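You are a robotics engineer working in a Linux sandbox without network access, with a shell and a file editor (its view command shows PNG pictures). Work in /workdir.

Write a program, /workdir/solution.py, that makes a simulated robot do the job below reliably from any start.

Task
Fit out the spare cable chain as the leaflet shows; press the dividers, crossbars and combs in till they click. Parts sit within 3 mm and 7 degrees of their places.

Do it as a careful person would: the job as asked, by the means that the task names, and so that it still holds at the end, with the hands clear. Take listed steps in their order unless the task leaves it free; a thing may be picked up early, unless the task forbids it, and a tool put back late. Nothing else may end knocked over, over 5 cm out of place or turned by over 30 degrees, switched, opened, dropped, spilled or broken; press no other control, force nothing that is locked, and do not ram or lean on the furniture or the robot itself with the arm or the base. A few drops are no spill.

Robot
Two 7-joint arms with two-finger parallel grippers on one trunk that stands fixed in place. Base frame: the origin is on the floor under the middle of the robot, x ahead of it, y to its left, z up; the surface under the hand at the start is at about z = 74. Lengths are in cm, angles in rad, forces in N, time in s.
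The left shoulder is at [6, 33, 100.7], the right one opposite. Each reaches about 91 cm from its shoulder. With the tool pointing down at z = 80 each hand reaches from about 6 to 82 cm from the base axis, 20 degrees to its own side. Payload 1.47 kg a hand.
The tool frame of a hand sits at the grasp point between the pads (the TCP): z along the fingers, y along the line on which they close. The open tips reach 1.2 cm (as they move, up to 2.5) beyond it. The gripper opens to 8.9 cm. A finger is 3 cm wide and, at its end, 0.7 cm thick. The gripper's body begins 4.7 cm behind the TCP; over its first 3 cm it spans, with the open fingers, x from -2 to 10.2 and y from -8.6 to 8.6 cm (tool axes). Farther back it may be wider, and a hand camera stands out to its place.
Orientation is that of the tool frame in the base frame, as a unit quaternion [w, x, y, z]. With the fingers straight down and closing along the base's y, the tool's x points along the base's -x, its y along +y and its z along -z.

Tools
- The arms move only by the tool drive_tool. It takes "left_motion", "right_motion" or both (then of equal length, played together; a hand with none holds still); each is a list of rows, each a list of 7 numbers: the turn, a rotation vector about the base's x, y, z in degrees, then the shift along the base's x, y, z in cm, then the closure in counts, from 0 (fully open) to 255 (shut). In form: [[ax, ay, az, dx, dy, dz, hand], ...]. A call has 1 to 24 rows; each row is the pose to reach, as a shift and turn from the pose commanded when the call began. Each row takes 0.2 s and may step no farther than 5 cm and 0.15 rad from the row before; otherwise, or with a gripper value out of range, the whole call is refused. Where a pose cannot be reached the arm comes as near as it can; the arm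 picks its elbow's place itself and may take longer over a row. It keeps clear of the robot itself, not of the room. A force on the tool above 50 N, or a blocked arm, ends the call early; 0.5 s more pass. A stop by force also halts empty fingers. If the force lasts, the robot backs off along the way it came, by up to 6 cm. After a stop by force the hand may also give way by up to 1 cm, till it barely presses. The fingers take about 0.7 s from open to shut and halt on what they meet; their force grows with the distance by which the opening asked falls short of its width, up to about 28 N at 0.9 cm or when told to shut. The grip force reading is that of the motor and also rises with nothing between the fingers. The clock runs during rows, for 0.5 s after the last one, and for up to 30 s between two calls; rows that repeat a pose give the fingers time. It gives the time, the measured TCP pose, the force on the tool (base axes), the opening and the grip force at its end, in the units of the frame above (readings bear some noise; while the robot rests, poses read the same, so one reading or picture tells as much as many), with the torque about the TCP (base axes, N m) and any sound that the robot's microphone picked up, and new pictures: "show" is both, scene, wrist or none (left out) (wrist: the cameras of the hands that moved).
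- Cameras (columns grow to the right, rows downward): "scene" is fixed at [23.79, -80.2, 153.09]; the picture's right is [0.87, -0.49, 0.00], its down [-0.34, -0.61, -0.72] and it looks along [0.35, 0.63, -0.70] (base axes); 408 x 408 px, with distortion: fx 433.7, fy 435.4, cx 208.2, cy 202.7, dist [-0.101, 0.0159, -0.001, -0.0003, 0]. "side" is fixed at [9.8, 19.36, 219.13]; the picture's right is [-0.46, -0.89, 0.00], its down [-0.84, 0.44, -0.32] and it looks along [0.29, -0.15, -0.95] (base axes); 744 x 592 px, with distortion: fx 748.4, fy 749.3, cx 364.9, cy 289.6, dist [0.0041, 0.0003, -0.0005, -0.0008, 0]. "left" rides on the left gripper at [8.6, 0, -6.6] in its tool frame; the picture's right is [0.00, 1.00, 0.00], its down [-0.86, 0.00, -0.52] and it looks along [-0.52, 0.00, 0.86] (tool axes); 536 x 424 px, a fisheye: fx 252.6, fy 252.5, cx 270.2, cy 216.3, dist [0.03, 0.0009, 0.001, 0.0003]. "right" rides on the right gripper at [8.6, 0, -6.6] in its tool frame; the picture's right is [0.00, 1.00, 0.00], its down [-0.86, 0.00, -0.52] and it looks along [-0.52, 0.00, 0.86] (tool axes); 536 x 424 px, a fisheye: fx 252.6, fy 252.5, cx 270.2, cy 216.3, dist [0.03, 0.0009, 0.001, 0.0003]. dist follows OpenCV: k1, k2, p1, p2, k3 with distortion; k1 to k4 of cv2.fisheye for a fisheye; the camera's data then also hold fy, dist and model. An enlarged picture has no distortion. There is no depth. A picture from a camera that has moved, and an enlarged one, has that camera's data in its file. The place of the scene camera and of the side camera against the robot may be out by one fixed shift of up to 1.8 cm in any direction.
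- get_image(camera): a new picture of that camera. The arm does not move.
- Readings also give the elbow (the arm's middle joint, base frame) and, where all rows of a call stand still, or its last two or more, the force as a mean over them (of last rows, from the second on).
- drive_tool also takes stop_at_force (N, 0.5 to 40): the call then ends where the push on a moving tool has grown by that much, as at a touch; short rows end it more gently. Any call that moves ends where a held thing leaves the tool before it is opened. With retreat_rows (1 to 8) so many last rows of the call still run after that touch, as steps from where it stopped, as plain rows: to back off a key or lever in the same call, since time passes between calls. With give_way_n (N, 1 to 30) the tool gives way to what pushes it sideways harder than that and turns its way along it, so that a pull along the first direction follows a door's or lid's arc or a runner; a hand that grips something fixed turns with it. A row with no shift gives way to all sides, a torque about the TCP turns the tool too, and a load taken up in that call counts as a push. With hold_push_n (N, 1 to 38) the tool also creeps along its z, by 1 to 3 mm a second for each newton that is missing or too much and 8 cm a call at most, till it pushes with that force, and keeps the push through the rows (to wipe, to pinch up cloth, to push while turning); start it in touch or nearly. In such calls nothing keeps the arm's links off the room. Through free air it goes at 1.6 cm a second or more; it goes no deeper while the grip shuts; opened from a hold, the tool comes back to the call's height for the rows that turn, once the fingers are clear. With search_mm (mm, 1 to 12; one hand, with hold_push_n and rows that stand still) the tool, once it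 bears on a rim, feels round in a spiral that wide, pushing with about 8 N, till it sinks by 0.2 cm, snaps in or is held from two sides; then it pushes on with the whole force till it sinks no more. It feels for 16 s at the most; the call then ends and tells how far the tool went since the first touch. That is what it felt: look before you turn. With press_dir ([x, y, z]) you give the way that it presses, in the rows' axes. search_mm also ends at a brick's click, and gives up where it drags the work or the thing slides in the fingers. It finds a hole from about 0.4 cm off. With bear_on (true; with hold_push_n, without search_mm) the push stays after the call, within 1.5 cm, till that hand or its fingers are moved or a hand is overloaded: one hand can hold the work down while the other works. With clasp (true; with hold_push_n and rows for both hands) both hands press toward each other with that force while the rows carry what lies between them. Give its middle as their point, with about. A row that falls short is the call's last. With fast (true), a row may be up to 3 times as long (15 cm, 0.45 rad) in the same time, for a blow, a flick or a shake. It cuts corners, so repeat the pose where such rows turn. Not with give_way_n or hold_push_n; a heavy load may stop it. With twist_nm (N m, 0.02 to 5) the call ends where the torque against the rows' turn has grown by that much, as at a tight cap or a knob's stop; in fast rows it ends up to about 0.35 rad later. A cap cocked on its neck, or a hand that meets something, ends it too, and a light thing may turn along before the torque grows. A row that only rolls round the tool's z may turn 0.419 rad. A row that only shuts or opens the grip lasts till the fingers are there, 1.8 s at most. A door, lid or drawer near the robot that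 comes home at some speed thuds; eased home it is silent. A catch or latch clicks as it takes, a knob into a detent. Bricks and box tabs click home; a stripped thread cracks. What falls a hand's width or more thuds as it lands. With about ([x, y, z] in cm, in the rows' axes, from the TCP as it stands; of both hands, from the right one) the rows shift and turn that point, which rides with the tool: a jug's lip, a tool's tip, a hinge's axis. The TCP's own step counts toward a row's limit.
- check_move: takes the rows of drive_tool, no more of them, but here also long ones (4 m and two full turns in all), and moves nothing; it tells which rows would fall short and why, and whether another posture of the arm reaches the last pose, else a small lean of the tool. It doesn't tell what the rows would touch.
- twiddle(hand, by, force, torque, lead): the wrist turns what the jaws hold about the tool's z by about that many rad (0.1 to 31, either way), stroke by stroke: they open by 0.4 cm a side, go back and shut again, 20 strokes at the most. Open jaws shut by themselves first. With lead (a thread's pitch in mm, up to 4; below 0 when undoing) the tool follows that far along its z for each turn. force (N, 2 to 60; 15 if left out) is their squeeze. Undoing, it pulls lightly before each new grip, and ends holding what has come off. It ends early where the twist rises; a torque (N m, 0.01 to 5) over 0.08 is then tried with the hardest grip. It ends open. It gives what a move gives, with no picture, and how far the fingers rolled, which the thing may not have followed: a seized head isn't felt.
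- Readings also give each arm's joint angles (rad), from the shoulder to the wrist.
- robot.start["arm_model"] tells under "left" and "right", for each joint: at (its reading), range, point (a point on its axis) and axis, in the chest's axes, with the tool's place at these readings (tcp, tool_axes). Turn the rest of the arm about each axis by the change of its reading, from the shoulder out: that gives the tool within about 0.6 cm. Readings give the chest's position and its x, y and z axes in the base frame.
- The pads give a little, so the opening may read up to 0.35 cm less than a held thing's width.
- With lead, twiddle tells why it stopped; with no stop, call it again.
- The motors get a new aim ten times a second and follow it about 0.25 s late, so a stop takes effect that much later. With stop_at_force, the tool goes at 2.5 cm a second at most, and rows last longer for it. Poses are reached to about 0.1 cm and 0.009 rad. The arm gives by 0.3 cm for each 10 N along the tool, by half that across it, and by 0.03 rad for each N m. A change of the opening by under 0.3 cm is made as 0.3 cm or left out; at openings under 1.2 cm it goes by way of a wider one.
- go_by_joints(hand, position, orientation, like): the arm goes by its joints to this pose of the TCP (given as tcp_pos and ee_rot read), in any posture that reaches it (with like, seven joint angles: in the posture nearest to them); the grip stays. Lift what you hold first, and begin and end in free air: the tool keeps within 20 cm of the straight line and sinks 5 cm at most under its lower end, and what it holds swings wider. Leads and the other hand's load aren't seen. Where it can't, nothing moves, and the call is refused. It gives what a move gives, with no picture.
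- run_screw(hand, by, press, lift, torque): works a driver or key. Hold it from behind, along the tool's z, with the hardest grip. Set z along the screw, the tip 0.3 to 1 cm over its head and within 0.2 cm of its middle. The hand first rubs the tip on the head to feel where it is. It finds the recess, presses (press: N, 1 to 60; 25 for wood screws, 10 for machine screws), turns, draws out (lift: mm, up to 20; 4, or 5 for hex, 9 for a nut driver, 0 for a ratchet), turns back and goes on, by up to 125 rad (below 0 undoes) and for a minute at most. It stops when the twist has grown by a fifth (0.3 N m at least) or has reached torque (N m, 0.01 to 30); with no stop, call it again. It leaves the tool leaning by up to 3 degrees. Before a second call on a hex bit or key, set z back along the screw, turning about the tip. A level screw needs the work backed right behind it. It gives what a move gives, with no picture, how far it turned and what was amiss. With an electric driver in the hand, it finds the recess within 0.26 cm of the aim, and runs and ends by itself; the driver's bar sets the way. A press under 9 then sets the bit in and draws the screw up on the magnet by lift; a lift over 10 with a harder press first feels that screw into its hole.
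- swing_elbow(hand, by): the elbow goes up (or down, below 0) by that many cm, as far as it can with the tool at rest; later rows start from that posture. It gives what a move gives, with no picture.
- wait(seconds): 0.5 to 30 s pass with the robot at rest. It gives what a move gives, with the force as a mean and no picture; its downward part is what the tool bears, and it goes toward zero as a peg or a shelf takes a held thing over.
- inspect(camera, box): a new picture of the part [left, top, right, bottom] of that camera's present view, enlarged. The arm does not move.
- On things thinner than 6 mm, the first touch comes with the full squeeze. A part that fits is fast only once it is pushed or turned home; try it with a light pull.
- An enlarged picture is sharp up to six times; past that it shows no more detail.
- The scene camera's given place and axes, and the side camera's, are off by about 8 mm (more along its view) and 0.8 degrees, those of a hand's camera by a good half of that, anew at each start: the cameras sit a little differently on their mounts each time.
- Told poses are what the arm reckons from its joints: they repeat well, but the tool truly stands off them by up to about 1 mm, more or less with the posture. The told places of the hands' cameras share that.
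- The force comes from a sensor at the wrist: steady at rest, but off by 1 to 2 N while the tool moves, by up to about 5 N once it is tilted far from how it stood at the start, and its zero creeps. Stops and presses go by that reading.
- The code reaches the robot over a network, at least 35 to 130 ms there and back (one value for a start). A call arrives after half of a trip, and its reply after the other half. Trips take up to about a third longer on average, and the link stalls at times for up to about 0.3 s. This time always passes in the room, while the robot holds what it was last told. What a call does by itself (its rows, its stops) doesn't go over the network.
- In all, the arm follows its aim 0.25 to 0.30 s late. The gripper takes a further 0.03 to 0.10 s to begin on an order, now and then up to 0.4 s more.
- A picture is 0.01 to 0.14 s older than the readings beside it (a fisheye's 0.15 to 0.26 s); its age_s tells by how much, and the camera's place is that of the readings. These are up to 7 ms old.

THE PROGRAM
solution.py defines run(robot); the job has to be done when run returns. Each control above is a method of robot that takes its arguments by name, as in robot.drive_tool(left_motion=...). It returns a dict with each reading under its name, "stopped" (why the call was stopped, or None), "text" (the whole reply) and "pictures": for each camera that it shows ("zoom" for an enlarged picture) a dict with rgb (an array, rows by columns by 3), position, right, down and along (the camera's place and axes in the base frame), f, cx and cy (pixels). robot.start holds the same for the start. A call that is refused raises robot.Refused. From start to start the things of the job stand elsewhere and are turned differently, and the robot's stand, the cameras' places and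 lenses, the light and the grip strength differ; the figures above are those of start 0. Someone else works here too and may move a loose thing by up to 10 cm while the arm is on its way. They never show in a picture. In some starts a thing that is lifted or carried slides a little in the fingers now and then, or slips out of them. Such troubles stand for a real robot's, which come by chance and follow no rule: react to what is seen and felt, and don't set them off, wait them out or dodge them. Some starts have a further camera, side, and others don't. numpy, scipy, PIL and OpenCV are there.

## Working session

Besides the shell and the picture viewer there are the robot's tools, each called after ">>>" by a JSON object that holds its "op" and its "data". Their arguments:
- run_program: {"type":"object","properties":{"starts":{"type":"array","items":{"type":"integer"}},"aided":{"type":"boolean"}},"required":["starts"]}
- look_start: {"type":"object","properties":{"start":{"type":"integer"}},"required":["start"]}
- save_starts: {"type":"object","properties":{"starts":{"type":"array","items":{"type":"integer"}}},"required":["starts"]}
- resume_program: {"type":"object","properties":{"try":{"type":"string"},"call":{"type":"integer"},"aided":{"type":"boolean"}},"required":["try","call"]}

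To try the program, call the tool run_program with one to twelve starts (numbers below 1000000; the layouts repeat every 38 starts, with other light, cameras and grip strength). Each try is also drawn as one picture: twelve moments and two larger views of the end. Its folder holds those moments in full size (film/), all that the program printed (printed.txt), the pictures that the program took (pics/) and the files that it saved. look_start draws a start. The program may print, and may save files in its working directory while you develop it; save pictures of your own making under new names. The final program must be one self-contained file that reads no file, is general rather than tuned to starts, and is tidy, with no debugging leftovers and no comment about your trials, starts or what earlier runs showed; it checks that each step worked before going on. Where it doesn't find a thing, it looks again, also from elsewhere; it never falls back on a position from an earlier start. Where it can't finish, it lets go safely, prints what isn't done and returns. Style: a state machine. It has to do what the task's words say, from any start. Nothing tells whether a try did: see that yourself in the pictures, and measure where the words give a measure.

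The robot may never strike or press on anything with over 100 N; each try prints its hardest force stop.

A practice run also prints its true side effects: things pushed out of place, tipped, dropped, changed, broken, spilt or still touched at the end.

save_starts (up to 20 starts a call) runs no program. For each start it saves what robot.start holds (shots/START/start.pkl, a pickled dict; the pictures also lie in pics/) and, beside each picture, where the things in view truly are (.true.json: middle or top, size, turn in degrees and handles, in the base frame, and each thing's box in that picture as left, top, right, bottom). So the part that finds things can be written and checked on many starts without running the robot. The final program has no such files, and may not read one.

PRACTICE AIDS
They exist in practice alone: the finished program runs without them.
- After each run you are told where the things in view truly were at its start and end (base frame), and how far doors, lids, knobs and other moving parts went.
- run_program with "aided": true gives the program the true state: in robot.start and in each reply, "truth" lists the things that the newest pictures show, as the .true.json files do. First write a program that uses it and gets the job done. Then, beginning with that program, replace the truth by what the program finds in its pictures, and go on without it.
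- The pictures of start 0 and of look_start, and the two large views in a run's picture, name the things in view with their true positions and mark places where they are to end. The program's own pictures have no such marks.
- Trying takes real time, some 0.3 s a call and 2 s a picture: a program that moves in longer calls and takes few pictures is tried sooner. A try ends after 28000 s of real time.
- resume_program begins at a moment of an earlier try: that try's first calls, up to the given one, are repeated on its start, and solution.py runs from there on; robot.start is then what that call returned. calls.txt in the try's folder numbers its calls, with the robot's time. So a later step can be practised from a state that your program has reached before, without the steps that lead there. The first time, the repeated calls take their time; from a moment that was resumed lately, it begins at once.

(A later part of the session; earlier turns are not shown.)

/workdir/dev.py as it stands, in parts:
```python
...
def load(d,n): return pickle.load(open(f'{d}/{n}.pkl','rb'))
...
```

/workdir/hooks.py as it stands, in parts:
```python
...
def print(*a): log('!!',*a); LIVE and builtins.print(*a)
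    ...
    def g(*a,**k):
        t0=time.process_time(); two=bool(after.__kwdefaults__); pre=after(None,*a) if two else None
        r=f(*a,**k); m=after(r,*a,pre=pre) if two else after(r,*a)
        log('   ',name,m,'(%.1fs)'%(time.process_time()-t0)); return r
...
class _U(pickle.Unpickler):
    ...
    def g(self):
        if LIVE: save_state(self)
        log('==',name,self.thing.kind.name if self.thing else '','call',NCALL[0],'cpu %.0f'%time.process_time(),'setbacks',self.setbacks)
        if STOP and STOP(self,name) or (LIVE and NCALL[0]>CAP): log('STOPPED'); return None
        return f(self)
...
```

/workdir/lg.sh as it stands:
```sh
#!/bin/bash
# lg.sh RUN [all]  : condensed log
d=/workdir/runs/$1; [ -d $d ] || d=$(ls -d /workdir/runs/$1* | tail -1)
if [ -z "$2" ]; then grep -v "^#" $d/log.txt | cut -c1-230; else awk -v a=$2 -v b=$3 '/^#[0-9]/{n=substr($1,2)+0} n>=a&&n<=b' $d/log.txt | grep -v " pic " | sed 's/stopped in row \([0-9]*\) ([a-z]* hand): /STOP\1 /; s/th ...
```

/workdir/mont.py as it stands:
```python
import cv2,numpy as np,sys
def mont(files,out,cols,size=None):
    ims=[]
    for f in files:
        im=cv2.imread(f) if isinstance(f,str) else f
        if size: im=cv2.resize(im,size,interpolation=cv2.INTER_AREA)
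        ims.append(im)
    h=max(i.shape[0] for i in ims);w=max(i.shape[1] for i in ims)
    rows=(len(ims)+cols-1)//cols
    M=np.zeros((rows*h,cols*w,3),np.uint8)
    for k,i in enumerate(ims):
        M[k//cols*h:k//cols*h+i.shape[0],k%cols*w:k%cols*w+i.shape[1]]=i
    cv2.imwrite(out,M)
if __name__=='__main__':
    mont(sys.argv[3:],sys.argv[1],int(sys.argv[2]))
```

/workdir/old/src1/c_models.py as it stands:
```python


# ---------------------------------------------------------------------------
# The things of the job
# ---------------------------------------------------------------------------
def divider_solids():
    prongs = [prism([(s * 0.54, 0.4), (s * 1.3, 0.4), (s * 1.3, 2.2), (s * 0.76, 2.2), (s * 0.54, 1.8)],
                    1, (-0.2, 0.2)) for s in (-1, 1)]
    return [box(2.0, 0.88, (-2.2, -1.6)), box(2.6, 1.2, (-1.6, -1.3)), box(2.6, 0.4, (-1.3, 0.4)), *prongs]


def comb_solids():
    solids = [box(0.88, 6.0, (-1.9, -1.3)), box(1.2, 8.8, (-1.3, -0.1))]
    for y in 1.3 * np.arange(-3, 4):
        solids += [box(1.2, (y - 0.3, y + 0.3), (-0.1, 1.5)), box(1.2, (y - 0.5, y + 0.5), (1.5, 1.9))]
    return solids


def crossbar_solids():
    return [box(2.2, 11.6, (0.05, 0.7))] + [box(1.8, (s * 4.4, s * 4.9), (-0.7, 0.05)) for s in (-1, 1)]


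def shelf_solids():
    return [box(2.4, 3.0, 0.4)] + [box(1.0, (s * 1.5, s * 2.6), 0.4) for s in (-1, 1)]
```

```bash
cd /workdir; ./lg.sh 022_start0 | grep -vE '^== (decide|locate)|refit_chain|verify' | cut -c1-160 | head -90
```

```text
== calibrate  call 0 cpu 0 setbacks 0
== survey  call 24 cpu 1 setbacks 0
    update ('[61.46 -0.02 74.  ] r[-0.  0.  0.]', 16, 'leafl [95.3 -2.  74. ] 0.75 | divid [ 66.9 -30.6  74. ] 0.74 | comb  [76.5 -0.  74. ] 0.48 | shelf [ 73.6
== choose  call 73 cpu 12 setbacks 0
    relocate True 0.77 d[ 0.01  0.04 -0.02] r[ 0.  -0.  -0.2] at [ 61.17 -19.23  75.65] tilt 97 truth-d [ 0.03 -0.07 -0.05] tilt 97 (0.3s)
    pick right lay pinch0 cost 8.9 gap 1.3 tilt 7 bite 0.78 (0.7s)
== pick divider call 81 cpu 13 setbacks 0
== measure divider call 92 cpu 13 setbacks 0
    see 0.64 n178 d[ 0.06 -0.02  0.05] r[ 1.  -0.4 -0.1] hold [ 0.39 -0.    2.17] truth-d [-0.05  0.03 -0.03] tilt 97 (0.1s)
== lay divider call 94 cpu 13 setbacks 0
== choose divider call 100 cpu 14 setbacks 0.5
    relocate True 0.82 d[ 0.02 -0.01 -0.26] r[-0.3 -0.4  0.4] at [63.58 -3.26 75.53] tilt 83 truth-d [0.02 0.06 0.17] tilt 82 (0.3s)
    pick None (0.0s)
    nudge ('cost 48.3', 'right', array([-2. , -3.5]), 'tilt 0', 'moves', array([-0.7, -1.7]), 'turn 59') (1.3s)
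== nudge divider call 108 cpu 16 setbacks 0.5
    relocate True 0.84 d[ 0.32  1.36 -0.31] r[-175.   -34.1   -1.4] at [63.26 -3.54 75.21] tilt 97 truth-d [0.04 0.04 0.09] tilt 97 (0.7s)
    pick None (0.0s)
    nudge ('cost 48.4', 'right', array([ 0.5, -0.9]), 'tilt 0', 'moves', array([ 0. , -0.2]), 'turn 6') (1.3s)
== nudge divider call 128 cpu 18 setbacks 1.0
    relocate True 0.82 d[-0.09  0.19 -0.05] r[-177.4   13.   -22.8] at [63.18 -3.53 75.17] tilt 97 truth-d [0.02 0.03 0.13] tilt 97 (0.7s)
    pick None (0.0s)
    nudge ('cost 48.5', 'right', array([ 0., -1.]), 'tilt 0', 'moves', array([ 0.1, -0.1]), 'turn 2') (1.2s)
== nudge divider call 146 cpu 20 setbacks 1.5
    relocate True 0.83 d[-0.1   0.01 -0.01] r[-0.9  0.1  0.2] at [63.2  -3.59 75.16] tilt 97 truth-d [ 0.   -0.01  0.14] tilt 97 (0.7s)
    pick None (0.0s)
    nudge ('cost 48.5', 'right', array([ 0., -2.]), 'tilt 0', 'moves', array([ 0.2, -0.6]), 'turn 22') (1.2s)
== nudge divider call 165 cpu 22 setbacks 2.0
    relocate True 0.81 d[-0.25  0.66 -0.15] r[  2.5   0.5 -14. ] at [63.14 -3.5  75.01] tilt 97 truth-d [0.06 0.   0.29] tilt 98 (0.8s)
    pick None (0.0s)
    nudge ('cost 48.7', 'right', array([ 0.5, -0.9]), 'tilt 0', 'moves', array([ 0.1, -0.2]), 'turn 8') (1.2s)
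== nudge divider call 187 cpu 25 setbacks 2.5
    relocate True 0.80 d[0.08 0.   0.11] r[-0.2  1.5  0.2] at [63.27 -3.67 75.12] tilt 95 truth-d [ 0.03 -0.03  0.18] tilt 96 (0.7s)
    pick None (0.0s)
    nudge ('cost 48.6', 'right', array([0., 1.]), 'tilt 0', 'moves', array([0. , 0.4]), 'turn 3') (1.3s)
== nudge divider call 207 cpu 27 setbacks 3.0
    relocate True 0.79 d[-0.16  0.19 -0.28] r[20.7 -0.1 -5.5] at [63.16 -3.13 74.84] tilt 97 truth-d [ 0.04  0.03 -0.04] tilt 97 (0.7s)
    pick None (0.0s)
    nudge ('cost 51.7', 'left', array([1., 0.]), 'tilt 22', 'moves', array([ 0. , -0.1]), 'turn 2') (0.7s)
== nudge divider call 226 cpu 29 setbacks 3.5
    relocate True 0.79 d[-0.02  0.08 -0.  ] r[-0.  -0.  -2.2] at [63.17 -3.11 74.84] tilt 97 truth-d [ 0.03  0.01 -0.04] tilt 97 (0.8s)
    pick None (0.0s)
    nudge ('cost 51.7', 'left', array([1., 0.]), 'tilt 22', 'moves', array([ 0. , -0.1]), 'turn 2') (0.8s)
== nudge divider call 247 cpu 31 setbacks 4.0
    relocate True 0.79 d[-0.    0.05  0.01] r[ 0.  0. -2.] at [63.19 -3.11 74.84] tilt 97 truth-d [ 0.01  0.01 -0.04] tilt 97 (0.7s)
    pick None (0.0s)
    nudge ('cost 51.7', 'left', array([1., 0.]), 'tilt 22', 'moves', array([ 0. , -0.1]), 'turn 2') (0.7s)
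== nudge divider call 268 cpu 33 setbacks 4.5
    relocate True 0.81 d[-0.04  0.08  0.02] r[ 0.  -0.  -2.2] at [63.17 -3.08 74.87] tilt 97 truth-d [ 0.03 -0.02 -0.07] tilt 97 (0.7s)
    pick None (0.0s)
    nudge ('cost 51.7', 'left', array([1., 0.]), 'tilt 22', 'moves', array([ 0. , -0.1]), 'turn 2') (0.7s)
== nudge divider call 290 cpu 35 setbacks 5.0
    relocate True 0.80 d[-0.05  0.06 -0.03] r[ 0.  -0.  -1.9] at [63.16 -3.07 74.84] tilt 97 truth-d [ 0.04 -0.03 -0.04] tilt 97 (0.7s)
    pick None (0.0s)
    nudge ('cost 51.7', 'left', array([1., 0.]), 'tilt 22', 'moves', array([ 0. , -0.1]), 'turn 2') (0.8s)
== nudge divider call 311 cpu 37 setbacks 5.5
    relocate True 0.82 d[-0.05  0.03  0.01] r[-0.  0. -2.] at [63.14 -3.1  74.84] tilt 97 truth-d [ 0.06 -0.   -0.04] tilt 97 (0.6s)
    pick None (0.0s)
    nudge ('cost 51.7', 'left', array([1., 0.]), 'tilt 22', 'moves', array([ 0. , -0.1]), 'turn 2') (0.7s)
== nudge divider call 335 cpu 38 setbacks 6.0
    relocate True 0.79 d[-0.01  0.03 -0.03] r[-0.   0.  -1.8] at [63.15 -3.12 74.81] tilt 97 truth-d [ 0.05  0.02 -0.01] tilt 97 (0.7s)
    pick None (0.0s)
    nudge ('cost 51.7', 'left', array([1., 0.]), 'tilt 22', 'moves', array([ 0. , -0.1]), 'turn 2') (0.7s)
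== nudge divider call 356 cpu 40 setbacks 6.5
    relocate True 0.82 d[-0.03  0.09  0.03] r[ 0.  -0.  -2.4] at [63.15 -3.07 74.84] tilt 97 truth-d [ 0.05 -0.03 -0.04] tilt 97 (0.7s)
    pick None (0.0s)
    nudge ('cost 51.7', 'left', array([1., 0.]), 'tilt 22', 'moves', array([ 0. , -0.1]), 'turn 2') (0.7s)
== nudge divider call 377 cpu 42 setbacks 7.0
    relocate True 0.79 d[-0.    0.01 -0.01] r[-0.   0.  -1.5] at [63.17 -3.11 74.83] tilt 97 truth-d [ 0.03  0.01 -0.03] tilt 97 (0.7s)
    pick None (0.0s)
    nudge ('cost 51.7', 'left', array([1., 0.]), 'tilt 22', 'moves', array([ 0. , -0.1]), 'turn 2') (0.7s)
== nudge divider call 399 cpu 44 setbacks 7.5
    relocate True 0.79 d[-0.05  0.06  0.01] r[-0. -0. -2.] at [63.15 -3.1  74.84] tilt 97 truth-d [ 0.05  0.   -0.04] tilt 97 (0.7s)
    pick None (0.0s)
    nudge ('cost 51.7', 'left', array([1., 0.]), 'tilt 22', 'moves', array([ 0. , -0.1]), 'turn 2') (0.7s)
== nudge divider call 421 cpu 46 setbacks 8.0
    relocate True 0.79 d[ 0.02 -0.01 -0.01] r[-0.   0.  -0.2] at [63.18 -3.12 74.83] tilt 97 truth-d [ 0.02  0.02 -0.03] tilt 97 (0.4s)
    pick None (0.0s)
    nudge ('cost 51.7', 'left', array([1., 0.]), 'tilt 22', 'moves', array([ 0. , -0.1]), 'turn 2') (0.7s)
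== nudge divider call 445 cpu 48 setbacks 8.5
    relocate True 0.80 d[-0.03  0.09  0.  ] r[ 0.  -0.  -2.3] at [63.18 -3.09 74.83] tilt 97 truth-d [ 0.02 -0.01 -0.03] tilt 97 (0.7s)
    pick None (0.0s)
    nudge None (0.6s)
!! decide: no way to get at the divider
== recover divider call 466 cpu 49 setbacks 10.0
    relocate True 0.82 d[ 0.02 -0.02 -0.02] r[-0.  -0.   0.1] at [63.2  -3.11 74.81] tilt 97 truth-d [ 0.    0.01 -0.01] tilt 97 (0.3s)
    pick None (0.0s)
    nudge ('cost 51.9', 'left', array([1., 0.]), 'tilt 22', 'moves', array([ 0. , -0.1]), 'turn 2') (0.7s)
== nudge divider call 473 cpu 51 setbacks 10.0
    relocate True 0.79 d[-0.08  0.05  0.02] r[-0.   0.  -1.7] at [63.15 -3.11 74.83] tilt 97 truth-d [ 0.05  0.01 -0.03] tilt 97 (0.7s)
    pick None (0.0s)
```

```bash
cd /workdir && cat src/c_models.py; cat dv.py; cat t6.py
```

```text
# ---------------------------------------------------------------------------
# The things of the job, and the gripper
# ---------------------------------------------------------------------------
PITCH = 6.2         # of the chain's links, which follow one another along its y axis
FLOOR = 1.2         # top of the links' floor bars over the table
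COMB_Y = 18.75      # of the slots in the end brackets
DIVIDER_X = 1.8     # of the slots in the floor bars


def divider_solids():
    prongs = [prism([(s * 0.54, 0.4), (s * 1.3, 0.4), (s * 1.3, 2.2), (s * 0.76, 2.2), (s * 0.54, 1.8)],
                    1, (-0.2, 0.2)) for s in (-1, 1)]
    return [box(2.0, 0.88, (-2.2, -1.6)), box(2.6, 1.2, (-1.6, -1.3)), box(2.6, 0.4, (-1.3, 0.4)), *prongs]


def comb_solids():
    solids = [box(0.88, 6.0, (-1.9, -1.3)), box(1.2, 8.8, (-1.3, -0.1))]
    for y in 1.3 * np.arange(-3, 4):
        solids += [box(1.2, (y - 0.3, y + 0.3), (-0.1, 1.5)), box(1.2, (y - 0.5, y + 0.5), (1.5, 1.9))]
    return solids


def crossbar_solids():
    return [box(2.2, 11.6, (0.0, 0.7))] + [box(1.8, (s * 4.4, s * 4.9), (-0.7, 0.0)) for s in (-1, 1)]


def shelf_solids():
    return [box(2.4, 3.0, 0.4)] + [box(1.0, (s * 1.5, s * 2.6), 0.4) for s in (-1, 1)]


def slab(xs, ys, zs, columns=(), rows=()):
    """A slab with a hole wherever one of the columns (from x, to x) crosses one of the rows."""
    x, y = [xs[0], *np.ravel(columns), xs[1]], [ys[0], *np.ravel(rows), ys[1]]
    return ([box(xs, y[k:k + 2], zs) for k in range(0, len(y), 2)]
            + [box(x[k:k + 2], row, zs) for row in rows for k in range(0, len(x), 2)])


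def spans(middles, length):
    return [(m - length / 2, m + length / 2) for m in middles]


def chain_floor():
    solids = [box(14.8, 42, (0, 0.4))]
    for y in (-COMB_Y, *PITCH * np.arange(-2, 3), COMB_Y):
        slots = {PITCH: (spans((-DIVIDER_X, DIVIDER_X), 1.0), spans([y], 2.1)),
                 COMB_Y: (spans([0], 6.12), spans([y], 1.0))}.get(abs(y), ())
        solids += slab((-5, 5), (y - 1.6, y + 1.6), (0.41, FLOOR), *slots)
    return solids


def chain_walls():
    solids = []
    for side in (-1, 1):
        x = (side * 5.0, side * 5.8)
        for y in PITCH * np.arange(-2, 3):
            solids.append(box(x, (y - 1.18, y + 1.18), (0.4, 5.1)))
        for y in PITCH * np.arange(-1.5, 2):
            solids.append(box(x, (y - 1.92, y + 1.92), (0.4, 5.8)))
        for s in (-1, 1):
            outline = [(13.58, 0.4), (20.35, 0.4), (20.35, 2.5), (17.45, 5.8), (13.58, 5.8)]
            solids.append(prism([(s * y, z) for y, z in outline], 0, x))
    return solids


def divider_holder_solids():
    ribs = [box((s * 2.8, s * 3.85), (3.5, 10.1), (0.87, 1.9)) for s in (-1, 1)]
    pockets = slab((-7.5, 7.5), (-10.5, 2.2), (0.87, 1.6), spans((-3.3, 3.3), 2.2), spans((-7.5, -1.0), 1.05))
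    return [box(15, 21, (0, 0.87)), *pockets, *ribs]


def rounded(half, front, back, radius, both):
    """Outline (x, z) of a plate with round corners at its front, or at both ends."""
    t = np.linspace(0, np.pi / 2, 5)
    side = list(zip(half - radius * (1 - np.sin(t)), front - radius * (1 - np.cos(t))))
    side += [(x, front + back - z) for x, z in side[::-1]] if both else [(half, back)]
    return side + [(-x, z) for x, z in side[::-1]]


DIVIDER = Shape(divider_solids(), 0.1, 0.05)
COMB = Shape(comb_solids(), 0.15, 0.05)
CROSSBAR = Shape(crossbar_solids(), 0.15, 0.06)
SHELF = Shape(shelf_solids(), 0.1, 0.04, alike=(np.eye(4), HALF_TURN, turn(X, 180), turn(Y, 180)))
CHAIN_FLOOR = Shape(chain_floor(), 0.2, 0.03)
CHAIN_WALLS = Shape(chain_walls())
DIVIDER_HOLDER = Shape(divider_holder_solids(), 0.3, 0.03)
COMB_HOLDER = Shape([box(27, 5, (0, 1.0)),
                     *slab((-13.5, 13.5), (-2.5, 2.5), (1.0, 1.7), spans((-7, 7), 6.2), spans([0], 1.05))], 0.3, 0.03)
FINGER_TIP = Shape([prism(rounded(1.47, -0.12, -3.86, 0.29, True), 1, (0, 0.2)),
                    prism(rounded(1.59, 0, -3.99, 0.38, False), 1, (0.2, 0.7))])
LEAFLET = Shape([box(19.3, 42, (0, 0.4)),
                 prism([(-9.65, 0.4), (9.25, 26.5), (9.65, 26.2), (-9.1, 0.4)], 1, (-21, 21))], 0.5)

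OPEN = 8.89         # the gripper's widest opening
PER_COUNT = 0.035   # and how much it closes for each count
MOUNT = frame([-0.517, 0, 0.856], [-0.856, 0, -0.517], [8.6, 0, -6.6])      # of a hand's camera, as built
PALM = Shape([box(4.6, 10.4, (-8, -4.6)), prism([(-2.3, -5), (2.3, -5), (3.7, -15), (-3.7, -15)], 1, (-5.2, 5.2)),
              box((-5.6, 0), 3.4, (-12, -8.3)),
              np.vstack([apply(MOUNT, box(3.2, 3.2, (-3.0, 0.1))), box((2, 4), 3.2, (-15, -11))]),
              prism(5 * np.c_[np.cos(np.arange(8) * np.pi / 4), np.sin(np.arange(8) * np.pi / 4)], 2, (-30, -15))])


def tip_of(opening):
    """How far the finger tips reach beyond the TCP."""
    return np.sqrt(30.25 - (opening / 2 - 0.9) ** 2) - 2.984


@lru_cache(maxsize=32)
def finger_tips(opening):
    side = shift(0, opening / 2, tip_of(opening))
    lean = turn(Y, -0.14)
    return Shape.joined([(FINGER_TIP, lean @ side), (FINGER_TIP, lean @ HALF_TURN @ side)], 0.08)


@lru_cache(maxsize=64)
def fingers(opening):
    """Both fingers with their links."""
    y, z = opening / 2, tip_of(opening)
    knee = np.array([5.35, -3.9]) + opening * np.array([0.365, -0.3])
    links = [(y + 0.5, z - 3.9), (y + 1.7, z - 3.9), knee + [0, 0.5], knee - [0, 0.9], (5.2, -10), (1.4, -7.5)]
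    side = [box(3.18, (y, y + 0.7), (z - 4, z - 0.38)),
            prism(rounded(1.59, z, z - 0.5, 0.38, False), 1, (y, y + 0.7)),
            box(1.58, (y + 0.7, y + 1.39), (z - 4, z - 1.14)),
            box(2.9, (y + 0.5, y + 1.7), (z - 5.1, z - 3.9)),
            prism([(y + 0.5, z - 4.5), (y + 1.7, z - 4.5), (2.6, -7.5), (1.4, -7.5)], 0, (-1.8, 1.8)),
            prism(links, 0, (-0.8, 0.8))]
    return Shape(side + [apply(HALF_TURN, solid) for solid in side])


def gripper(T, opening):
    return [(fingers(round(opening, 1)), T), (PALM, T)]
import glob,pickle,json,time,os,sys
os.environ['OMP_NUM_THREADS']=os.environ['OPENBLAS_NUM_THREADS']='1'
for _f in sorted(glob.glob('/workdir/src/*.py')): exec(compile(open(_f).read(),_f,'exec'))
np.set_printoptions(precision=3,suppress=True,linewidth=200)
from mont import mont
def getv(s):
    S=pickle.load(open(sorted(glob.glob(f'/workdir/runs/*_start{s}/survey.pkl'))[-1],'rb'))
    for v in S['views']: v['pic']['rgb']=cv2.imdecode(v['pic']['rgb'],1)
    return S
STARTS=[2,4,7,10,12,19,20,23,24,25,29,33]
def overlay(v,items,gamma=.7,scale=1):
    im=np.ascontiguousarray((255*(v.rgb/255)**gamma).astype(np.uint8)[...,::-1])
    if scale!=1: im=cv2.resize(im,None,fx=scale,fy=scale,interpolation=cv2.INTER_CUBIC)
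    for sh,T in items:
        p,n,o=edge_samples(sh,T,v,3000)
        for u,oo in zip(v.project(apply(T,p)),o):
            u=np.round((u+.5)*scale-.5).astype(int); im[u[1],u[0]]=(0,255,0) if oo else (0,0,255)
            if scale>1.1: im[u[1]:u[1]+2,u[0]:u[0]+2]=(0,255,0) if oo else (0,0,255)
    return im
def bind(solids,pts):
    C=np.vstack(solids); off=np.cumsum([0]+[len(s) for s in solids])
    I=np.array([(off[k]+i,off[k]+j) for k,s in enumerate(solids) for i,j in itertools.combinations(range(len(s)),2)])
    A=C[I[:,0]];B=C[I[:,1]];D=B-A;L=(D*D).sum(1)+1e-12
    t=((pts[:,None]-A)*D).sum(2)/L
    d=np.linalg.norm(pts[:,None]-A-np.clip(t,0,1)[...,None]*D,axis=2)+1e-5*np.sqrt(L)
    k=d.argmin(1); t=t[np.arange(len(k)),k]
    base=A[k]+t[:,None]*D[k]
    return I[k],t,pts-base
def mounts(S):
    M={}
    for h in HANDS:
        D=[d for d in S['views'] if d['kind']=='f' and d['hand']==h and d['w']>1]
        V=[View(d['pic']['rgb'],d['pic']['f'],(d['pic']['cx'],d['pic']['cy']),MOUNT) for d in D]
        M[h]=calibrate(V,[d['w'] for d in D])
    return M
def tiles(S,M,upper=True):
    V=[]
    for d in S['views']:
        if d['kind']=='t' and (not upper or d['box'][1]<100):
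            p=d['pic']; v=View(p['rgb'],p['f'],(p['cx'],p['cy']),d['T']@M[d['hand']],gripper(d['T'],d['w'])); v.hand=d['hand']; V.append(v)
    for h in HANDS:
        w=table_colour([v.rgb for v in V if v.hand==h])
        for v in V:
            if v.hand==h: v.white=w
    return V
NAMES={'divider':'chain divider','shelf':'chain shelf','crossbar':'chain crossbar','comb':'tie comb','leaflet':'cable chain leaflet'}
def compare(W,truth,verbose=False):
    out=[]; used=set()
    for t in W.things:
        c=[(np.linalg.norm((np.array(u['centre'])-t.place)[:3 if t.kind.rests else 2]),i) for i,u in enumerate(truth) if u['name']==NAMES.get(t.kind.name,t.kind.name)]
        d,i=min(c) if c else (99,None); u=truth[i] if c else {}
        if d<1.5: used.add(i)
        dt=np.abs(angle((t.T@t.shape.alike)[:,:3,2],Z)-u.get('tilt',0)).min()
        if verbose or d>(.35 if t.kind.rests else .7) or dt>7 or getattr(t,'score',1)<.6: out.append('%s %s d%.2f tilt %d/%d sc%.2f'%(t.kind.name,t.place.round(1),d,angle(t.T[:3,2],Z),u.get('tilt',0),getattr(t,'score',0)))
    out+=['MISS %s %s %d'%(u['name'],u['centre'],u['tilt']) for i,u in enumerate(truth) if i not in used and u['centre'][0]>XMIN]
    return out
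XMIN=0
def showthings(W,V,things,n=2,size=220,scale=14):
    ims=[]
    for t in things:
        cuts=W.best_views(V,t.shape,t.T,scale,n,t)
        for c in cuts+cuts[:1]*(n-len(cuts)):
            k=size/c.size.max(); im=overlay(c,[(t.shape,t.T)],.9,k); cv2.putText(im,'%.2f'%getattr(t,'score',0),(2,14),0,.5,(255,0,255),1); ims.append(im[:size,:size])
    return ims
def unpack(d):
    T,w=d['tool'][:2]; v=View(cv2.imdecode(d['rgb'],1),d['f'],d['centre'],d['T'],gripper(T,w),d['white']); v.tool=d['tool']; return v
def get2(s):
    S=pickle.load(open(sorted(glob.glob(f'/workdir/runs/*_start{s}/survey2.pkl'))[-1],'rb')); return [unpack(d) for d in S['views']],S['truth'],S['start']
class FakeLink:
    def __init__(s): s.readings=pickle.load(open('/workdir/shots/0/start.pkl','rb'))
def fakearms():
    L=FakeLink(); return [Arm(L,h) for h in HANDS]
def loadworld(s):
    ch,th=pickle.load(open(f'/workdir/worlds/{s}.pkl','rb')); W=World(); ch[2,3]=74; W.chain=W.anchor=ch; K={k.name:k for k in PARTS+FIXTURES}
    W.things=[Thing(K[n],T) for n,T in th]; return W
exec(open('dv.py').read())
C=[(2,58.4,1.5),(2,80.1,-7.3),(10,59.3,.9),(10,65.4,6.9),(12,53.2,-2.9),(19,53.6,-16.8),(19,53.6,-29.4),(19,58.3,-24),(23,56.3,.7),(24,58.3,-6.8),(25,47.7,-10),(29,53.4,-5.2),(29,47.6,7.2),(33,63.8,10.3),(33,64.1,-.7),(20,63.2,-21.4)]
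ims=[];last=None
for s,x,y in C:
    if s!=last: S=getv(s); V=tiles(S,mounts(S),False); W=loadworld(s); last=s
    t=min(W.things,key=lambda t:np.linalg.norm(t.place[:2]-[x,y]))
    c=W.best_views(V,t.shape,t.T,20,1,t,4)[0]; k=300/c.size.max(); im=overlay(c,[(t.shape,t.T)],.55,k)
    cv2.putText(im,'%d %s'%(s,apply(inverse(W.chain),t.place).round(1)),(2,14),0,.5,(255,0,255),1); ims.append(im[:300,:300])
    print(s,t.kind.name,apply(inverse(W.chain),t.place).round(1),t.T[:3,:3].T.round(2).tolist())
mont(ims,'v/a.png',4)
```

```bash
cd /workdir && ls shots/0 shots/0/pics; python - <<'E'
import json,glob,numpy as np
print(json.load(open(glob.glob('shots/0/pics/*scene.true.json')[0]))if 0 else '')
for s in range(38):
    T={}
    for f in glob.glob(f'shots/{s}/pics/*.true.json'):
        d=json.load(open(f)); d=d if isinstance(d,list) else d.get('things',d)
        for u in d:
            if 'centre' in u: T[(u['name'],tuple(u['centre']))]=u
    if s==0: print(sorted({k[0] for k in T})); print([u for u in T.values() if u['name']=='chain divider'][0])
    pickle=__import__('pickle'); pickle.dump(list(T.values()),open(f'worlds/truth{s}.pkl','wb'))
E
```

```text
shots/0:
pics
start.pkl

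shots/0/pics:
000_left.json
000_left.png
000_left.true.json
000_right.json
000_right.png
000_right.true.json
000_scene.json
000_scene.png
000_scene.true.json
000_side.json
000_side.png
000_side.true.json

['chain crossbar', 'chain divider', 'chain shelf', 'divider holder', 'tie comb']
{'name': 'chain divider', 'centre': [61.2, -19.3, 75.6], 'size': [2.6, 1.2, 4.4], 'yaw': 101.0, 'tilt': 97, 'foot_top_z': [74.8, 76.5], 'box': [71, 242, 91, 259]}
```

```bash
cd /workdir && cat > t8.py <<'E'
exec(open('dv.py').read())
out={}
for s in range(38):
    S=pickle.load(open(f'shots/{s}/start.pkl','rb')); p=S['pictures']['scene']
    R=np.c_[p['right'],p['down'],p['along']]; g=p['rgb'].mean(2).astype(np.float32)
    best=[]
    for x in (51.5,56.5,61.5,66.5):
        for y in range(-20,25,5):
            P=np.array([[x+a,y+b,75.5] for a in np.linspace(-5,5,6) for b in np.linspace(-19,19,20)])
            L=(P-p['position'])@R; uv=L[:,:2]/L[:,2:]; r2=(uv**2).sum(1,keepdims=True); uv=uv*(1+p.get('dist',[0])[0]*r2)*p['f']+[p['cx'],p['cy']]
            uv=np.clip(uv.round().astype(int),0,np.array(g.shape[::-1])-1); best.append((np.mean(g[uv[:,1],uv[:,0]]),x,y))
    _,x,y=min(best); out[s]=(x,y)
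    T=pickle.load(open(f'worlds/truth{s}.pkl','rb'))
    st=['%s(%.1f,%.1f,%.1f) y%d t%d'%(u['name'].split()[-1][:3],u['centre'][0]-x,u['centre'][1]-y,u['centre'][2]-74,u['yaw'],u['tilt']) for u in T if abs(u['centre'][0]-x)<6 and abs(u['centre'][1]-y)<21]
    far=['%s(%.0f,%.0f)y%d'%(u['name'].split()[-1][:3],*u['centre'][:2],u['yaw']) for u in T if np.hypot(u['centre'][0]-6,abs(u['centre'][1])-33)>78]
    print(s,(x,y),len(T),' '.join(st),'FAR' if far else '',*far)
pickle.dump(out,open('worlds/chains.pkl','wb'))
E
python t8.py
```

```text
0 (61.5, 0) 14 div(-0.3,-19.3,1.6) y101 t97 div(2.1,-3.2,1.7) y-112 t82 FAR cro(89,26)y-128
1 (56.5, 5) 14 div(-1.0,-14.2,1.4) y157 t80 com(-2.6,0.5,1.8) y-170 t90 
2 (66.5, 15) 14 com(-4.0,4.1,1.8) y-46 t90 FAR div(80,-7)y10
3 (56.5, 10) 15 com(0.0,-4.7,1.8) y-4 t90 
4 (56.5, 5) 14  FAR cro(87,31)y-19
5 (61.5, -5) 15 div(-3.0,-18.7,1.6) y152 t97 FAR com(84,25)y-40
6 (56.5, 0) 15  
7 (56.5, 15) 15  
8 (56.5, 5) 15 div(-0.6,-16.8,1.5) y-108 t104 
9 (56.5, -10) 14 div(-0.4,-15.3,1.6) y154 t93 com(0.1,8.6,1.8) y66 t90 
10 (61.5, 5) 14 div(-2.2,-4.1,1.4) y-19 t90 div(3.1,-14.0,0.6) y-88 t90 com(4.0,1.9,0.9) y0 t96 
11 (56.5, 15) 15  
12 (61.5, 5) 14 div(0.3,-19.1,1.6) y90 t97 FAR cro(86,34)y103
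13 (56.5, -5) 15  
14 (56.5, 20) 15 com(1.1,13.9,1.8) y-40 t90 
15 (61.5, -5) 14 div(-0.6,2.2,1.6) y161 t98 div(1.2,-6.2,1.6) y-157 t97 FAR cro(84,21)y176
16 (56.5, 15) 13 div(-0.2,0.8,1.6) y148 t98 
17 (61.5, 15) 14  
18 (61.5, -5) 13 div(1.1,-11.4,1.6) y104 t97 com(0.7,-1.1,1.8) y-12 t90 
19 (56.5, -10) 14 div(-2.9,-19.4,1.6) y144 t95 div(-2.9,-6.9,1.4) y167 t90 com(1.8,-14.1,1.8) y-168 t90 
20 (66.5, -5) 13 div(4.5,-18.5,0.6) y-112 t90 div(-3.2,-16.3,1.6) y-144 t98 com(-3.5,14.2,1.8) y-20 t90 FAR cro(88,26)y20
21 (61.5, -5) 14 com(1.7,-12.8,1.8) y3 t90 
22 (56.5, 5) 14 div(-2.1,2.8,1.7) y34 t90 FAR cro(89,37)y-73
23 (56.5, 5) 15 div(-0.3,-4.3,1.4) y82 t97 
24 (61.5, 10) 14 div(-0.9,-13.0,1.6) y-162 t90 div(-3.3,-16.7,1.3) y179 t111 FAR cro(86,43)y17 com(88,-26)y154
25 (61.5, -5) 15 com(0.4,-20.8,1.6) y-90 t116 
26 (61.5, 10) 14  
27 (66.5, -10) 15 com(-4.2,8.9,1.8) y-17 t90 
28 (56.5, 0) 13 com(-0.2,-7.8,1.8) y-141 t90 
29 (56.5, 5) 15 div(-3.1,-10.3,1.6) y9 t97 FAR cro(92,40)y90
30 (56.5, 5) 15 com(-0.4,14.5,1.8) y36 t90 
31 (61.5, 15) 15 div(-2.0,-6.3,1.5) y-1 t103 FAR cro(92,42)y49
32 (56.5, 0) 15 div(2.5,-19.2,1.6) y76 t97 FAR cro(84,30)y-63
33 (61.5, 5) 15 div(2.5,-5.7,1.6) y-47 t97 com(2.3,5.3,1.8) y14 t90 FAR com(85,36)y175
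34 (61.5, 15) 13 div(-3.0,-11.1,1.5) y-10 t74 FAR com(89,44)y91
35 (61.5, 5) 13 com(1.4,-19.7,1.8) y-70 t90 
36 (56.5, 5) 15 div(-1.8,-3.4,1.6) y-30 t93 div(1.1,-18.0,1.6) y-78 t97 FAR cro(85,34)y25 com(86,-28)y-30
37 (56.5, 0) 13 div(-0.7,-12.4,1.6) y-142 t97 com(-0.7,9.7,1.8) y-29 t90 
```

```bash
cd /workdir && ./lg.sh 022_start24 | grep -E 'relocate|pick |nudge \(|^!!|update|== check' | cut -c1-150 | head -75
```

```text
    update ('[61.18  9.91 74.  ] r[ 0.  -0.   0.4]', 16, 'leafl [95.2 11.2 74. ] 0.68 | divid [ 53.8 -25.9  74. ] 0.72 | comb  [76.5 10.1 74. ] 0.46 |
    relocate True 0.78 d[-0.06 -0.12 -0.22] r[-2.2  2.5 -0.4] at [60.48 -2.99 75.55] tilt 90 truth-d [ 0.12 -0.01  0.05] tilt 90 (0.4s)
    pick right lay pinch3 cost 9.7 gap 1.3 tilt 6 bite 0.50 (0.6s)
== pick divider call 81 cpu 20 setbacks 0
    relocate True 0.71 d[-0.04 -0.08 -0.41] r[ 1.6 -3.1  1.1] at [58.14 -6.72 75.22] tilt 110 truth-d [0.06 0.02 0.08] tilt 111 (0.6s)
    pick None (0.0s)
    nudge ('cost 47.2', 'right', array([-1.,  0.]), 'tilt 0', 'moves', array([-0. , -0.2]), 'turn 4') (1.1s)
    relocate True 0.73 d[-0.29  0.2  -0.08] r[  -8.5 -168.1   61.8] at [57.82 -6.67 75.14] tilt 110 truth-d [ 0.08 -0.13  0.16] tilt 111 (0.7s)
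    pick None (0.0s)
    nudge ('cost 48.0', 'right', array([0., 1.]), 'tilt 0', 'moves', array([-0. ,  0.5]), 'turn 1') (1.0s)
    relocate True 0.60 d[0.04 0.17 0.01] r[-0.2 -1.8  1.2] at [57.84 -6.09 75.15] tilt 110 truth-d [ 0.06 -0.01  0.15] tilt 111 (0.7s)
    pick None (0.0s)
    nudge ('cost 48.5', 'right', array([ 0., -1.]), 'tilt 22', 'moves', array([ 0. , -0.1]), 'turn 3') (1.0s)
    relocate True 0.73 d[ 0.   -0.09  0.02] r[0.  0.9 1.8] at [57.86 -6.29 75.16] tilt 110 truth-d [ 0.04 -0.01  0.14] tilt 111 (0.7s)
    pick None (0.0s)
    nudge ('cost 47.9', 'right', array([-0.5, -0.9]), 'tilt 0', 'moves', array([ 0. , -0.2]), 'turn 5') (1.0s)
    relocate True 0.73 d[-0.07  0.18  0.01] r[0.1 0.  4.6] at [57.84 -6.33 75.17] tilt 110 truth-d [ 0.06 -0.07  0.13] tilt 111 (0.7s)
    pick None (0.0s)
    nudge ('cost 48.4', 'right', array([-0.9, -0.5]), 'tilt 22', 'moves', array([ 0. , -0.1]), 'turn 1') (1.0s)
    relocate True 0.73 d[-0.06  0.02 -0.05] r[-0.   0.2  1.1] at [57.78 -6.42 75.12] tilt 110 truth-d [0.02 0.02 0.18] tilt 111 (0.7s)
    pick None (0.0s)
    nudge ('cost 48.9', 'right', array([ 0.5, -0.9]), 'tilt 0', 'moves', array([ 0.2, -0.3]), 'turn 9') (0.9s)
    relocate True 0.72 d[-0.12  0.14  0.07] r[0.1 0.8 6.6] at [57.85 -6.53 75.19] tilt 110 truth-d [ 0.05 -0.07  0.11] tilt 111 (0.7s)
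    pick None (0.0s)
    nudge ('cost 47.6', 'right', array([-0.5, -0.9]), 'tilt 0', 'moves', array([ 0. , -0.2]), 'turn 5') (1.1s)
    relocate True 0.73 d[-0.02  0.15  0.02] r[  6.8 167.3 -61.3] at [57.87 -6.6  75.21] tilt 110 truth-d [ 0.03 -0.    0.09] tilt 111 (0.7s)
    pick None (0.0s)
    nudge ('cost 48.4', 'left', array([-0.5,  0.9]), 'tilt 0', 'moves', array([-0. ,  0.2]), 'turn 0') (1.2s)
    relocate True 0.71 d[0.02 0.01 0.01] r[ 0.2 -0.2 -0.7] at [57.88 -6.35 75.22] tilt 110 truth-d [ 0.02 -0.05  0.08] tilt 111 (0.6s)
    pick None (0.0s)
    nudge ('cost 48.5', 'right', array([-1.,  0.]), 'tilt 22', 'moves', array([-0. ,  0.1]), 'turn 1') (0.8s)
    relocate False 0.71 d[0. 0. 0.] r[0. 0. 0.] at [57.83 -6.23 75.22] tilt 110 truth-d [0.07 0.03 0.08] tilt 111 (0.7s)
    relocate True 0.59 d[-0.02  0.1   0.23] r[  4.3 174.9 -40.2] at [57.81 -6.13 75.45] tilt 96 truth-d [ 0.09 -0.07 -0.15] tilt 111 (0.6s)
    pick None (0.0s)
    nudge ('cost 47.7', 'right', array([ 0.5, -0.9]), 'tilt 0', 'moves', array([ 0.2, -0.2]), 'turn 8') (0.9s)
    relocate True 0.55 d[-0.18  0.15 -0.28] r[ 19.5 170.7 -39.8] at [57.8  -6.16 75.17] tilt 110 truth-d [ 0.1  -0.04  0.13] tilt 111 (0.7s)
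    pick None (0.0s)
    nudge ('cost 48.1', 'right', array([-0.9, -0.5]), 'tilt 0', 'moves', array([ 0. , -0.2]), 'turn 3') (1.0s)
    relocate False 0.55 d[0. 0. 0.] r[0. 0. 0.] at [57.82 -6.29 75.17] tilt 110 truth-d [-0.02 -0.01  0.13] tilt 111 (0.6s)
    relocate False 0.55 d[0. 0. 0.] r[0. 0. 0.] at [57.82 -6.29 75.17] tilt 110 truth-d [-0.02 -0.01  0.13] tilt 111 (0.6s)
    update ('[61.32 10.04 73.99] r[0.  0.  0.4]', 15, '') (1.7s)
!! locate: the divider is not where it was
    update ('[61.32 10.04 73.99] r[0.  0.  0.4]', 16, 'leafl [95.2 11.2 74. ] 0.68 | divid [ 53.8 -25.9  74. ] 0.72 | comb  [76.5 10.1 74. ] 0.46 | sh
    relocate False 0.52 d[0. 0. 0.] r[0. 0. 0.] at [58.36 -6.02 75.99] tilt 100 truth-d [-0.56 -0.28 -0.69] tilt 111 (0.7s)
    relocate True 0.55 d[-0.59 -0.21 -0.83] r[ 4.4 81.7 -9.5] at [57.77 -6.23 75.17] tilt 101 truth-d [ 0.03 -0.07  0.13] tilt 111 (0.6s)
    pick None (0.0s)
    nudge ('cost 49.6', 'right', array([ 0., -1.]), 'tilt 22', 'moves', array([ 0. , -0.1]), 'turn 2') (1.0s)
    relocate True 0.55 d[-0.01 -0.06 -0.11] r[-8.8 10.8 -0.3] at [57.8  -6.38 75.06] tilt 110 truth-d [-0.   -0.02  0.24] tilt 111 (0.7s)
    pick None (0.0s)
    nudge ('cost 49.5', 'right', array([ 0., -1.]), 'tilt 22', 'moves', array([ 0.1, -0.4]), 'turn 1') (0.9s)
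    relocate True 0.71 d[-0.1  -0.15  0.2 ] r[ 2.5 -4.3 -1.6] at [57.85 -7.   75.27] tilt 107 truth-d [0.05 0.   0.13] tilt 108 (0.7s)
    pick None (0.0s)
    nudge ('cost 48.0', 'right', array([0., 1.]), 'tilt 0', 'moves', array([0. , 0.5]), 'turn 3') (1.0s)
    relocate False 0.71 d[0. 0. 0.] r[0. 0. 0.] at [57.87 -6.57 75.27] tilt 107 truth-d [-0.07  0.07  0.03] tilt 111 (0.7s)
    relocate False 0.71 d[0. 0. 0.] r[0. 0. 0.] at [57.87 -6.57 75.27] tilt 107 truth-d [-0.07  0.07  0.03] tilt 111 (0.6s)
    update ('[61.32 10.04 73.99] r[0.  0.  0.4]', 16, '') (1.7s)
!! locate: the divider is not where it was
    update ('[61.32 10.04 73.99] r[0.  0.  0.4]', 15, 'leafl [95.2 11.2 74. ] 0.68 | divid [ 53.8 -25.9  74. ] 0.72 | shelf [ 61.  -24.2  76.1] 0.82 |
    relocate True 0.74 d[ 0.01 -0.05 -0.01] r[-0.  -0.   1.7] at [48.08 -0.55 74.46] tilt 97 truth-d [ 0.12  0.05 -0.06] tilt 97 (0.5s)
    pick right pass pinch0 cost 4.4 gap 1.3 tilt 7 bite 0.93 (1.6s)
== pick divider call 514 cpu 68 setbacks 9.5
== check divider call 562 cpu 69 setbacks 9.5
    relocate True 0.71 d[-0.02 -0.09 -0.01] r[0.  0.  0.8] at [ 70.26 -15.19  74.46] tilt 97 truth-d [ 0.04 -0.11 -0.06] tilt 97 (0.6s)
    pick right pass pinch0 cost 4.4 gap 1.3 tilt 7 bite 0.93 (0.8s)
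== pick divider call 576 cpu 71 setbacks 0
== check divider call 623 cpu 72 setbacks 0
    relocate True 0.73 d[-0.15  0.15 -0.01] r[ 0.   0.  -0.8] at [35.93  0.37 74.43] tilt 97 truth-d [ 0.07  0.03 -0.03] tilt 97 (0.5s)
    pick right pass pinch0 cost 4.4 gap 1.3 tilt 7 bite 0.93 (1.6s)
== pick divider call 635 cpu 75 setbacks 0
== check divider call 682 cpu 76 setbacks 0
    update ('[61.3   9.95 73.99] r[0.  0.  0.3]', 16, 'leafl [95.2 11.2 74. ] 0.68 | divid [ 53.8 -25.9  74. ] 0.72 | shelf [ 61.  -24.2  76.1] 0.82 |
    relocate False 0.67 d[0. 0. 0.] r[0. 0. 0.] at [57.84 -6.36 75.66] tilt 114 truth-d [-0.04 -0.14 -0.36] tilt 111 (0.7s)
    relocate True 0.58 d[-0.05 -0.08 -0.37] r[  2.1 169.6 -47.2] at [57.78 -6.44 75.29] tilt 97 truth-d [ 0.02 -0.06  0.01] tilt 111 (0.6s)
    pick None (0.0s)
    nudge ('cost 50.2', 'left', array([ 0., -2.]), 'tilt 22', 'moves', array([ 0.2, -1.5]), 'turn 2') (1.0s)
```

```bash
cd /workdir && ./lg.sh 022_start12 | grep -vE '^== (decide|locate|choose)|refit_chain' | cut -c1-150 | sed -n '/== carry/,$p' | awk 'NR<75'
```

```text
== carry divider call 163 cpu 24 setbacks 1.0
== align divider call 164 cpu 24 setbacks 1.0
    see 0.79 n80 d[0. 0. 0.] r[-0.1 -0.4  0.1] hold [0.   0.   2.38] truth-d [ 0.04 -0.08  0.03] tilt 0 (0.1s)
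== insert divider call 171 cpu 25 setbacks 1.0
== press divider call 174 cpu 25 setbacks 1.0
== let_go divider call 175 cpu 25 setbacks 1.0
== check divider call 177 cpu 25 setbacks 1.0
    verify 0.91 n239 d[-0.07  0.07 -0.01] r[ 0.3 -0.  -0.4] truth-d [ 0.03 -0.17  0.1 ] tilt 0 (0.0s)
    relocate True 0.77 d[-0.1   0.05 -0.48] r[  2.7 173.3  48.3] at [ 62.06 -37.23  74.83] tilt 114 truth-d [-0.06 -0.07  0.17] tilt 115 (0.5s)
    pick right lay pinch0 cost 10.5 gap 0.8 tilt 6 bite 0.63 (0.1s)
== pick divider call 189 cpu 26 setbacks 0
    verify 0.79 n256 d[-0.05 -0.13 -0.  ] r[ 0.1  0.6 -0.4] truth-d [-0.01  0.06  0.17] tilt 115 (0.0s)
== measure divider call 199 cpu 26 setbacks 0
    see 0.65 n198 d[-0.16  0.05 -0.02] r[-0.3  0.6  0.3] hold [1.68 0.03 1.65] truth-d [-0.02  0.2   0.12] tilt 115 (0.1s)
== lay divider call 201 cpu 26 setbacks 0
    relocate True 0.75 d[-0.02  0.16  0.  ] r[-0.1  0.2 -0.5] at [39.99  0.18 74.43] tilt 97 truth-d [ 0.01 -0.08 -0.03] tilt 97 (0.5s)
    pick right pass pinch0 cost 4.4 gap 1.3 tilt 7 bite 0.93 (1.6s)
== pick divider call 214 cpu 29 setbacks 0.5
    verify 0.77 n266 d[ 0.03 -0.04 -0.06] r[ 0.3 -0.1  0.3] truth-d [-0.01 -0.04  0.03] tilt 97 (0.0s)
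== measure divider call 224 cpu 29 setbacks 0.5
    see 0.66 n226 d[-0.42  0.07  0.22] r[ 0.3 -1.2 -0.5] hold [-2.8   0.04  2.27] truth-d [0.29 0.16 0.39] tilt 96 (0.1s)
== hand_over divider call 226 cpu 29 setbacks 0.5
    see 0.73 n224 d[-0.   -0.02 -0.  ] r[-0.1  0.   0.5] hold [-2.8   0.02  2.27] truth-d [-0.03 -0.53 -0.01] tilt 69 (0.1s)
== measure divider call 241 cpu 29 setbacks 0.5
    see 0.65 n65 d[-0.06  0.    0.28] r[-0.1 -3.6  0.1] hold [-0.06  0.    2.25] truth-d [ 0.01 -0.09  0.03] tilt 69 (0.1s)
== carry divider call 243 cpu 29 setbacks 0.5
== align divider call 244 cpu 29 setbacks 0.5
    see 0.76 n70 d[-0. -0. -0.] r[0.1 0.2 0. ] hold [-0.07  0.    2.25] truth-d [-0.03 -0.01  0.02] tilt 3 (0.1s)
== insert divider call 251 cpu 30 setbacks 0.5
== press divider call 253 cpu 30 setbacks 0.5
== let_go divider call 258 cpu 30 setbacks 0.5
== check divider call 261 cpu 30 setbacks 0.5
    verify 0.87 n240 d[ 0.05  0.07 -0.01] r[ 0.3 -0.1 -0. ] truth-d [ 0.02 -0.17  0.11] tilt 0 (0.0s)
    relocate True 0.69 d[-0.15  0.03  0.02] r[ 1.   2.9 -0.8] at [ 52.77 -16.66  74.46] tilt 97 truth-d [-0.07 -0.04  0.14] tilt 98 (0.7s)
    pick right lay pinch0 cost 9.1 gap 1.3 tilt 9 bite 0.63 (0.4s)
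== pick divider call 273 cpu 31 setbacks 0
    verify 0.70 n265 d[-0.05 -0.05 -0.  ] r[ 0.3 -0.   0.6] truth-d [-0.02  0.01  0.14] tilt 98 (0.0s)
== measure divider call 283 cpu 31 setbacks 0
    see 0.58 n201 d[-0.03  0.02 -0.1 ] r[1.1 3.4 0.3] hold [-0.35  0.04  2.28] truth-d [0.1  0.04 0.13] tilt 98 (0.2s)
== lay divider call 285 cpu 32 setbacks 0
    relocate True 0.75 d[0.02 0.15 0.01] r[ 0.2  0.  -0. ] at [40.03  0.13 74.47] tilt 97 truth-d [-0.03 -0.13 -0.07] tilt 97 (0.5s)
    pick right pass pinch0 cost 4.3 gap 1.3 tilt 8 bite 0.78 (1.8s)
== pick divider call 298 cpu 34 setbacks 0.5
    verify 0.73 n260 d[-0.    0.01 -0.  ] r[ 0.5 -0.1 -0. ] truth-d [-0.03 -0.14 -0.07] tilt 97 (0.0s)
== measure divider call 308 cpu 34 setbacks 0.5
    see 0.66 n214 d[-0.45  0.11  0.33] r[-0.3  0.1 -0.3] hold [-2.21  0.03  2.93] truth-d [0.06 0.26 0.3 ] tilt 97 (0.1s)
== hand_over divider call 310 cpu 35 setbacks 0.5
    see 0.70 n210 d[-0.   -0.02 -0.01] r[0.4 0.1 0. ] hold [-2.21  0.01  2.93] truth-d [ 0.01 -0.34 -0.  ] tilt 55 (0.1s)
== measure divider call 325 cpu 35 setbacks 0.5
    see 0.59 n74 d[ 0.01 -0.    0.  ] r[ 0.   0.1 -0.1] hold [ 0.01 -0.    2.37] truth-d [ 0.   -0.3  -0.07] tilt 55 (0.1s)
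== carry divider call 327 cpu 35 setbacks 0.5
== align divider call 328 cpu 35 setbacks 0.5
    see 0.64 n109 d[-0.03  0.    0.56] r[-0.  -6.8  0.2] hold [-0.03  0.    2.93] truth-d [-0.03 -0.14  0.45] tilt 1 (0.1s)
== insert divider call 335 cpu 36 setbacks 0.5
== press divider call 337 cpu 36 setbacks 0.5
== let_go divider call 345 cpu 36 setbacks 0.5
== check divider call 348 cpu 36 setbacks 0.5
    verify 0.76 n224 d[-0.04  0.19  0.06] r[-0.  -0.1 -0.2] truth-d [-0.01  0.    0.34] tilt 14 (0.0s)
== push divider call 351 cpu 36 setbacks 0.5
    verify 0.71 n240 d[-0.05 -0.13  0.  ] r[-0.1  0.4 -0. ] truth-d [-0.01  0.32  0.4 ] tilt 14 (0.0s)
!! push: the divider does not click
== recover divider call 369 cpu 36 setbacks 1.5
    relocate True 0.81 d[ 0.18 -0.    0.23] r[ 0.8  4.8 -0.5] at [63.54 -1.09 76.93] tilt 5 truth-d [-0.04 -0.11  0.07] tilt 5 (0.5s)
    pick right set pinch1 cost 1.7 gap 0.8 tilt 5 bite 2.58 (0.8s)
== pick divider call 377 cpu 38 setbacks 1.5
    verify 0.84 n238 d[-0.01 -0.08 -0.  ] r[-0.3  0.3  0.3] truth-d [-0.03 -0.02  0.07] tilt 5 (0.0s)
== measure divider call 387 cpu 38 setbacks 1.5
    see 0.54 n105 d[ 0.41  0.   -0.59] r[-0.2 -4.   0.6] hold [0.42 0.01 1.42] truth-d [-0.09 -0.36 -0.52] tilt 5 (0.1s)
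== carry divider call 389 cpu 38 setbacks 1.5
== align divider call 390 cpu 38 setbacks 1.5
    see 0.67 n105 d[-0. -0. -0.] r[ 0.2 -0.1 -0.3] hold [0.42 0.   1.41] truth-d [-0.06 -0.41 -0.51] tilt 3 (0.1s)
== insert divider call 397 cpu 38 setbacks 1.5
!! insert: the divider does not go in
== recover divider call 402 cpu 38 setbacks 2.5
```

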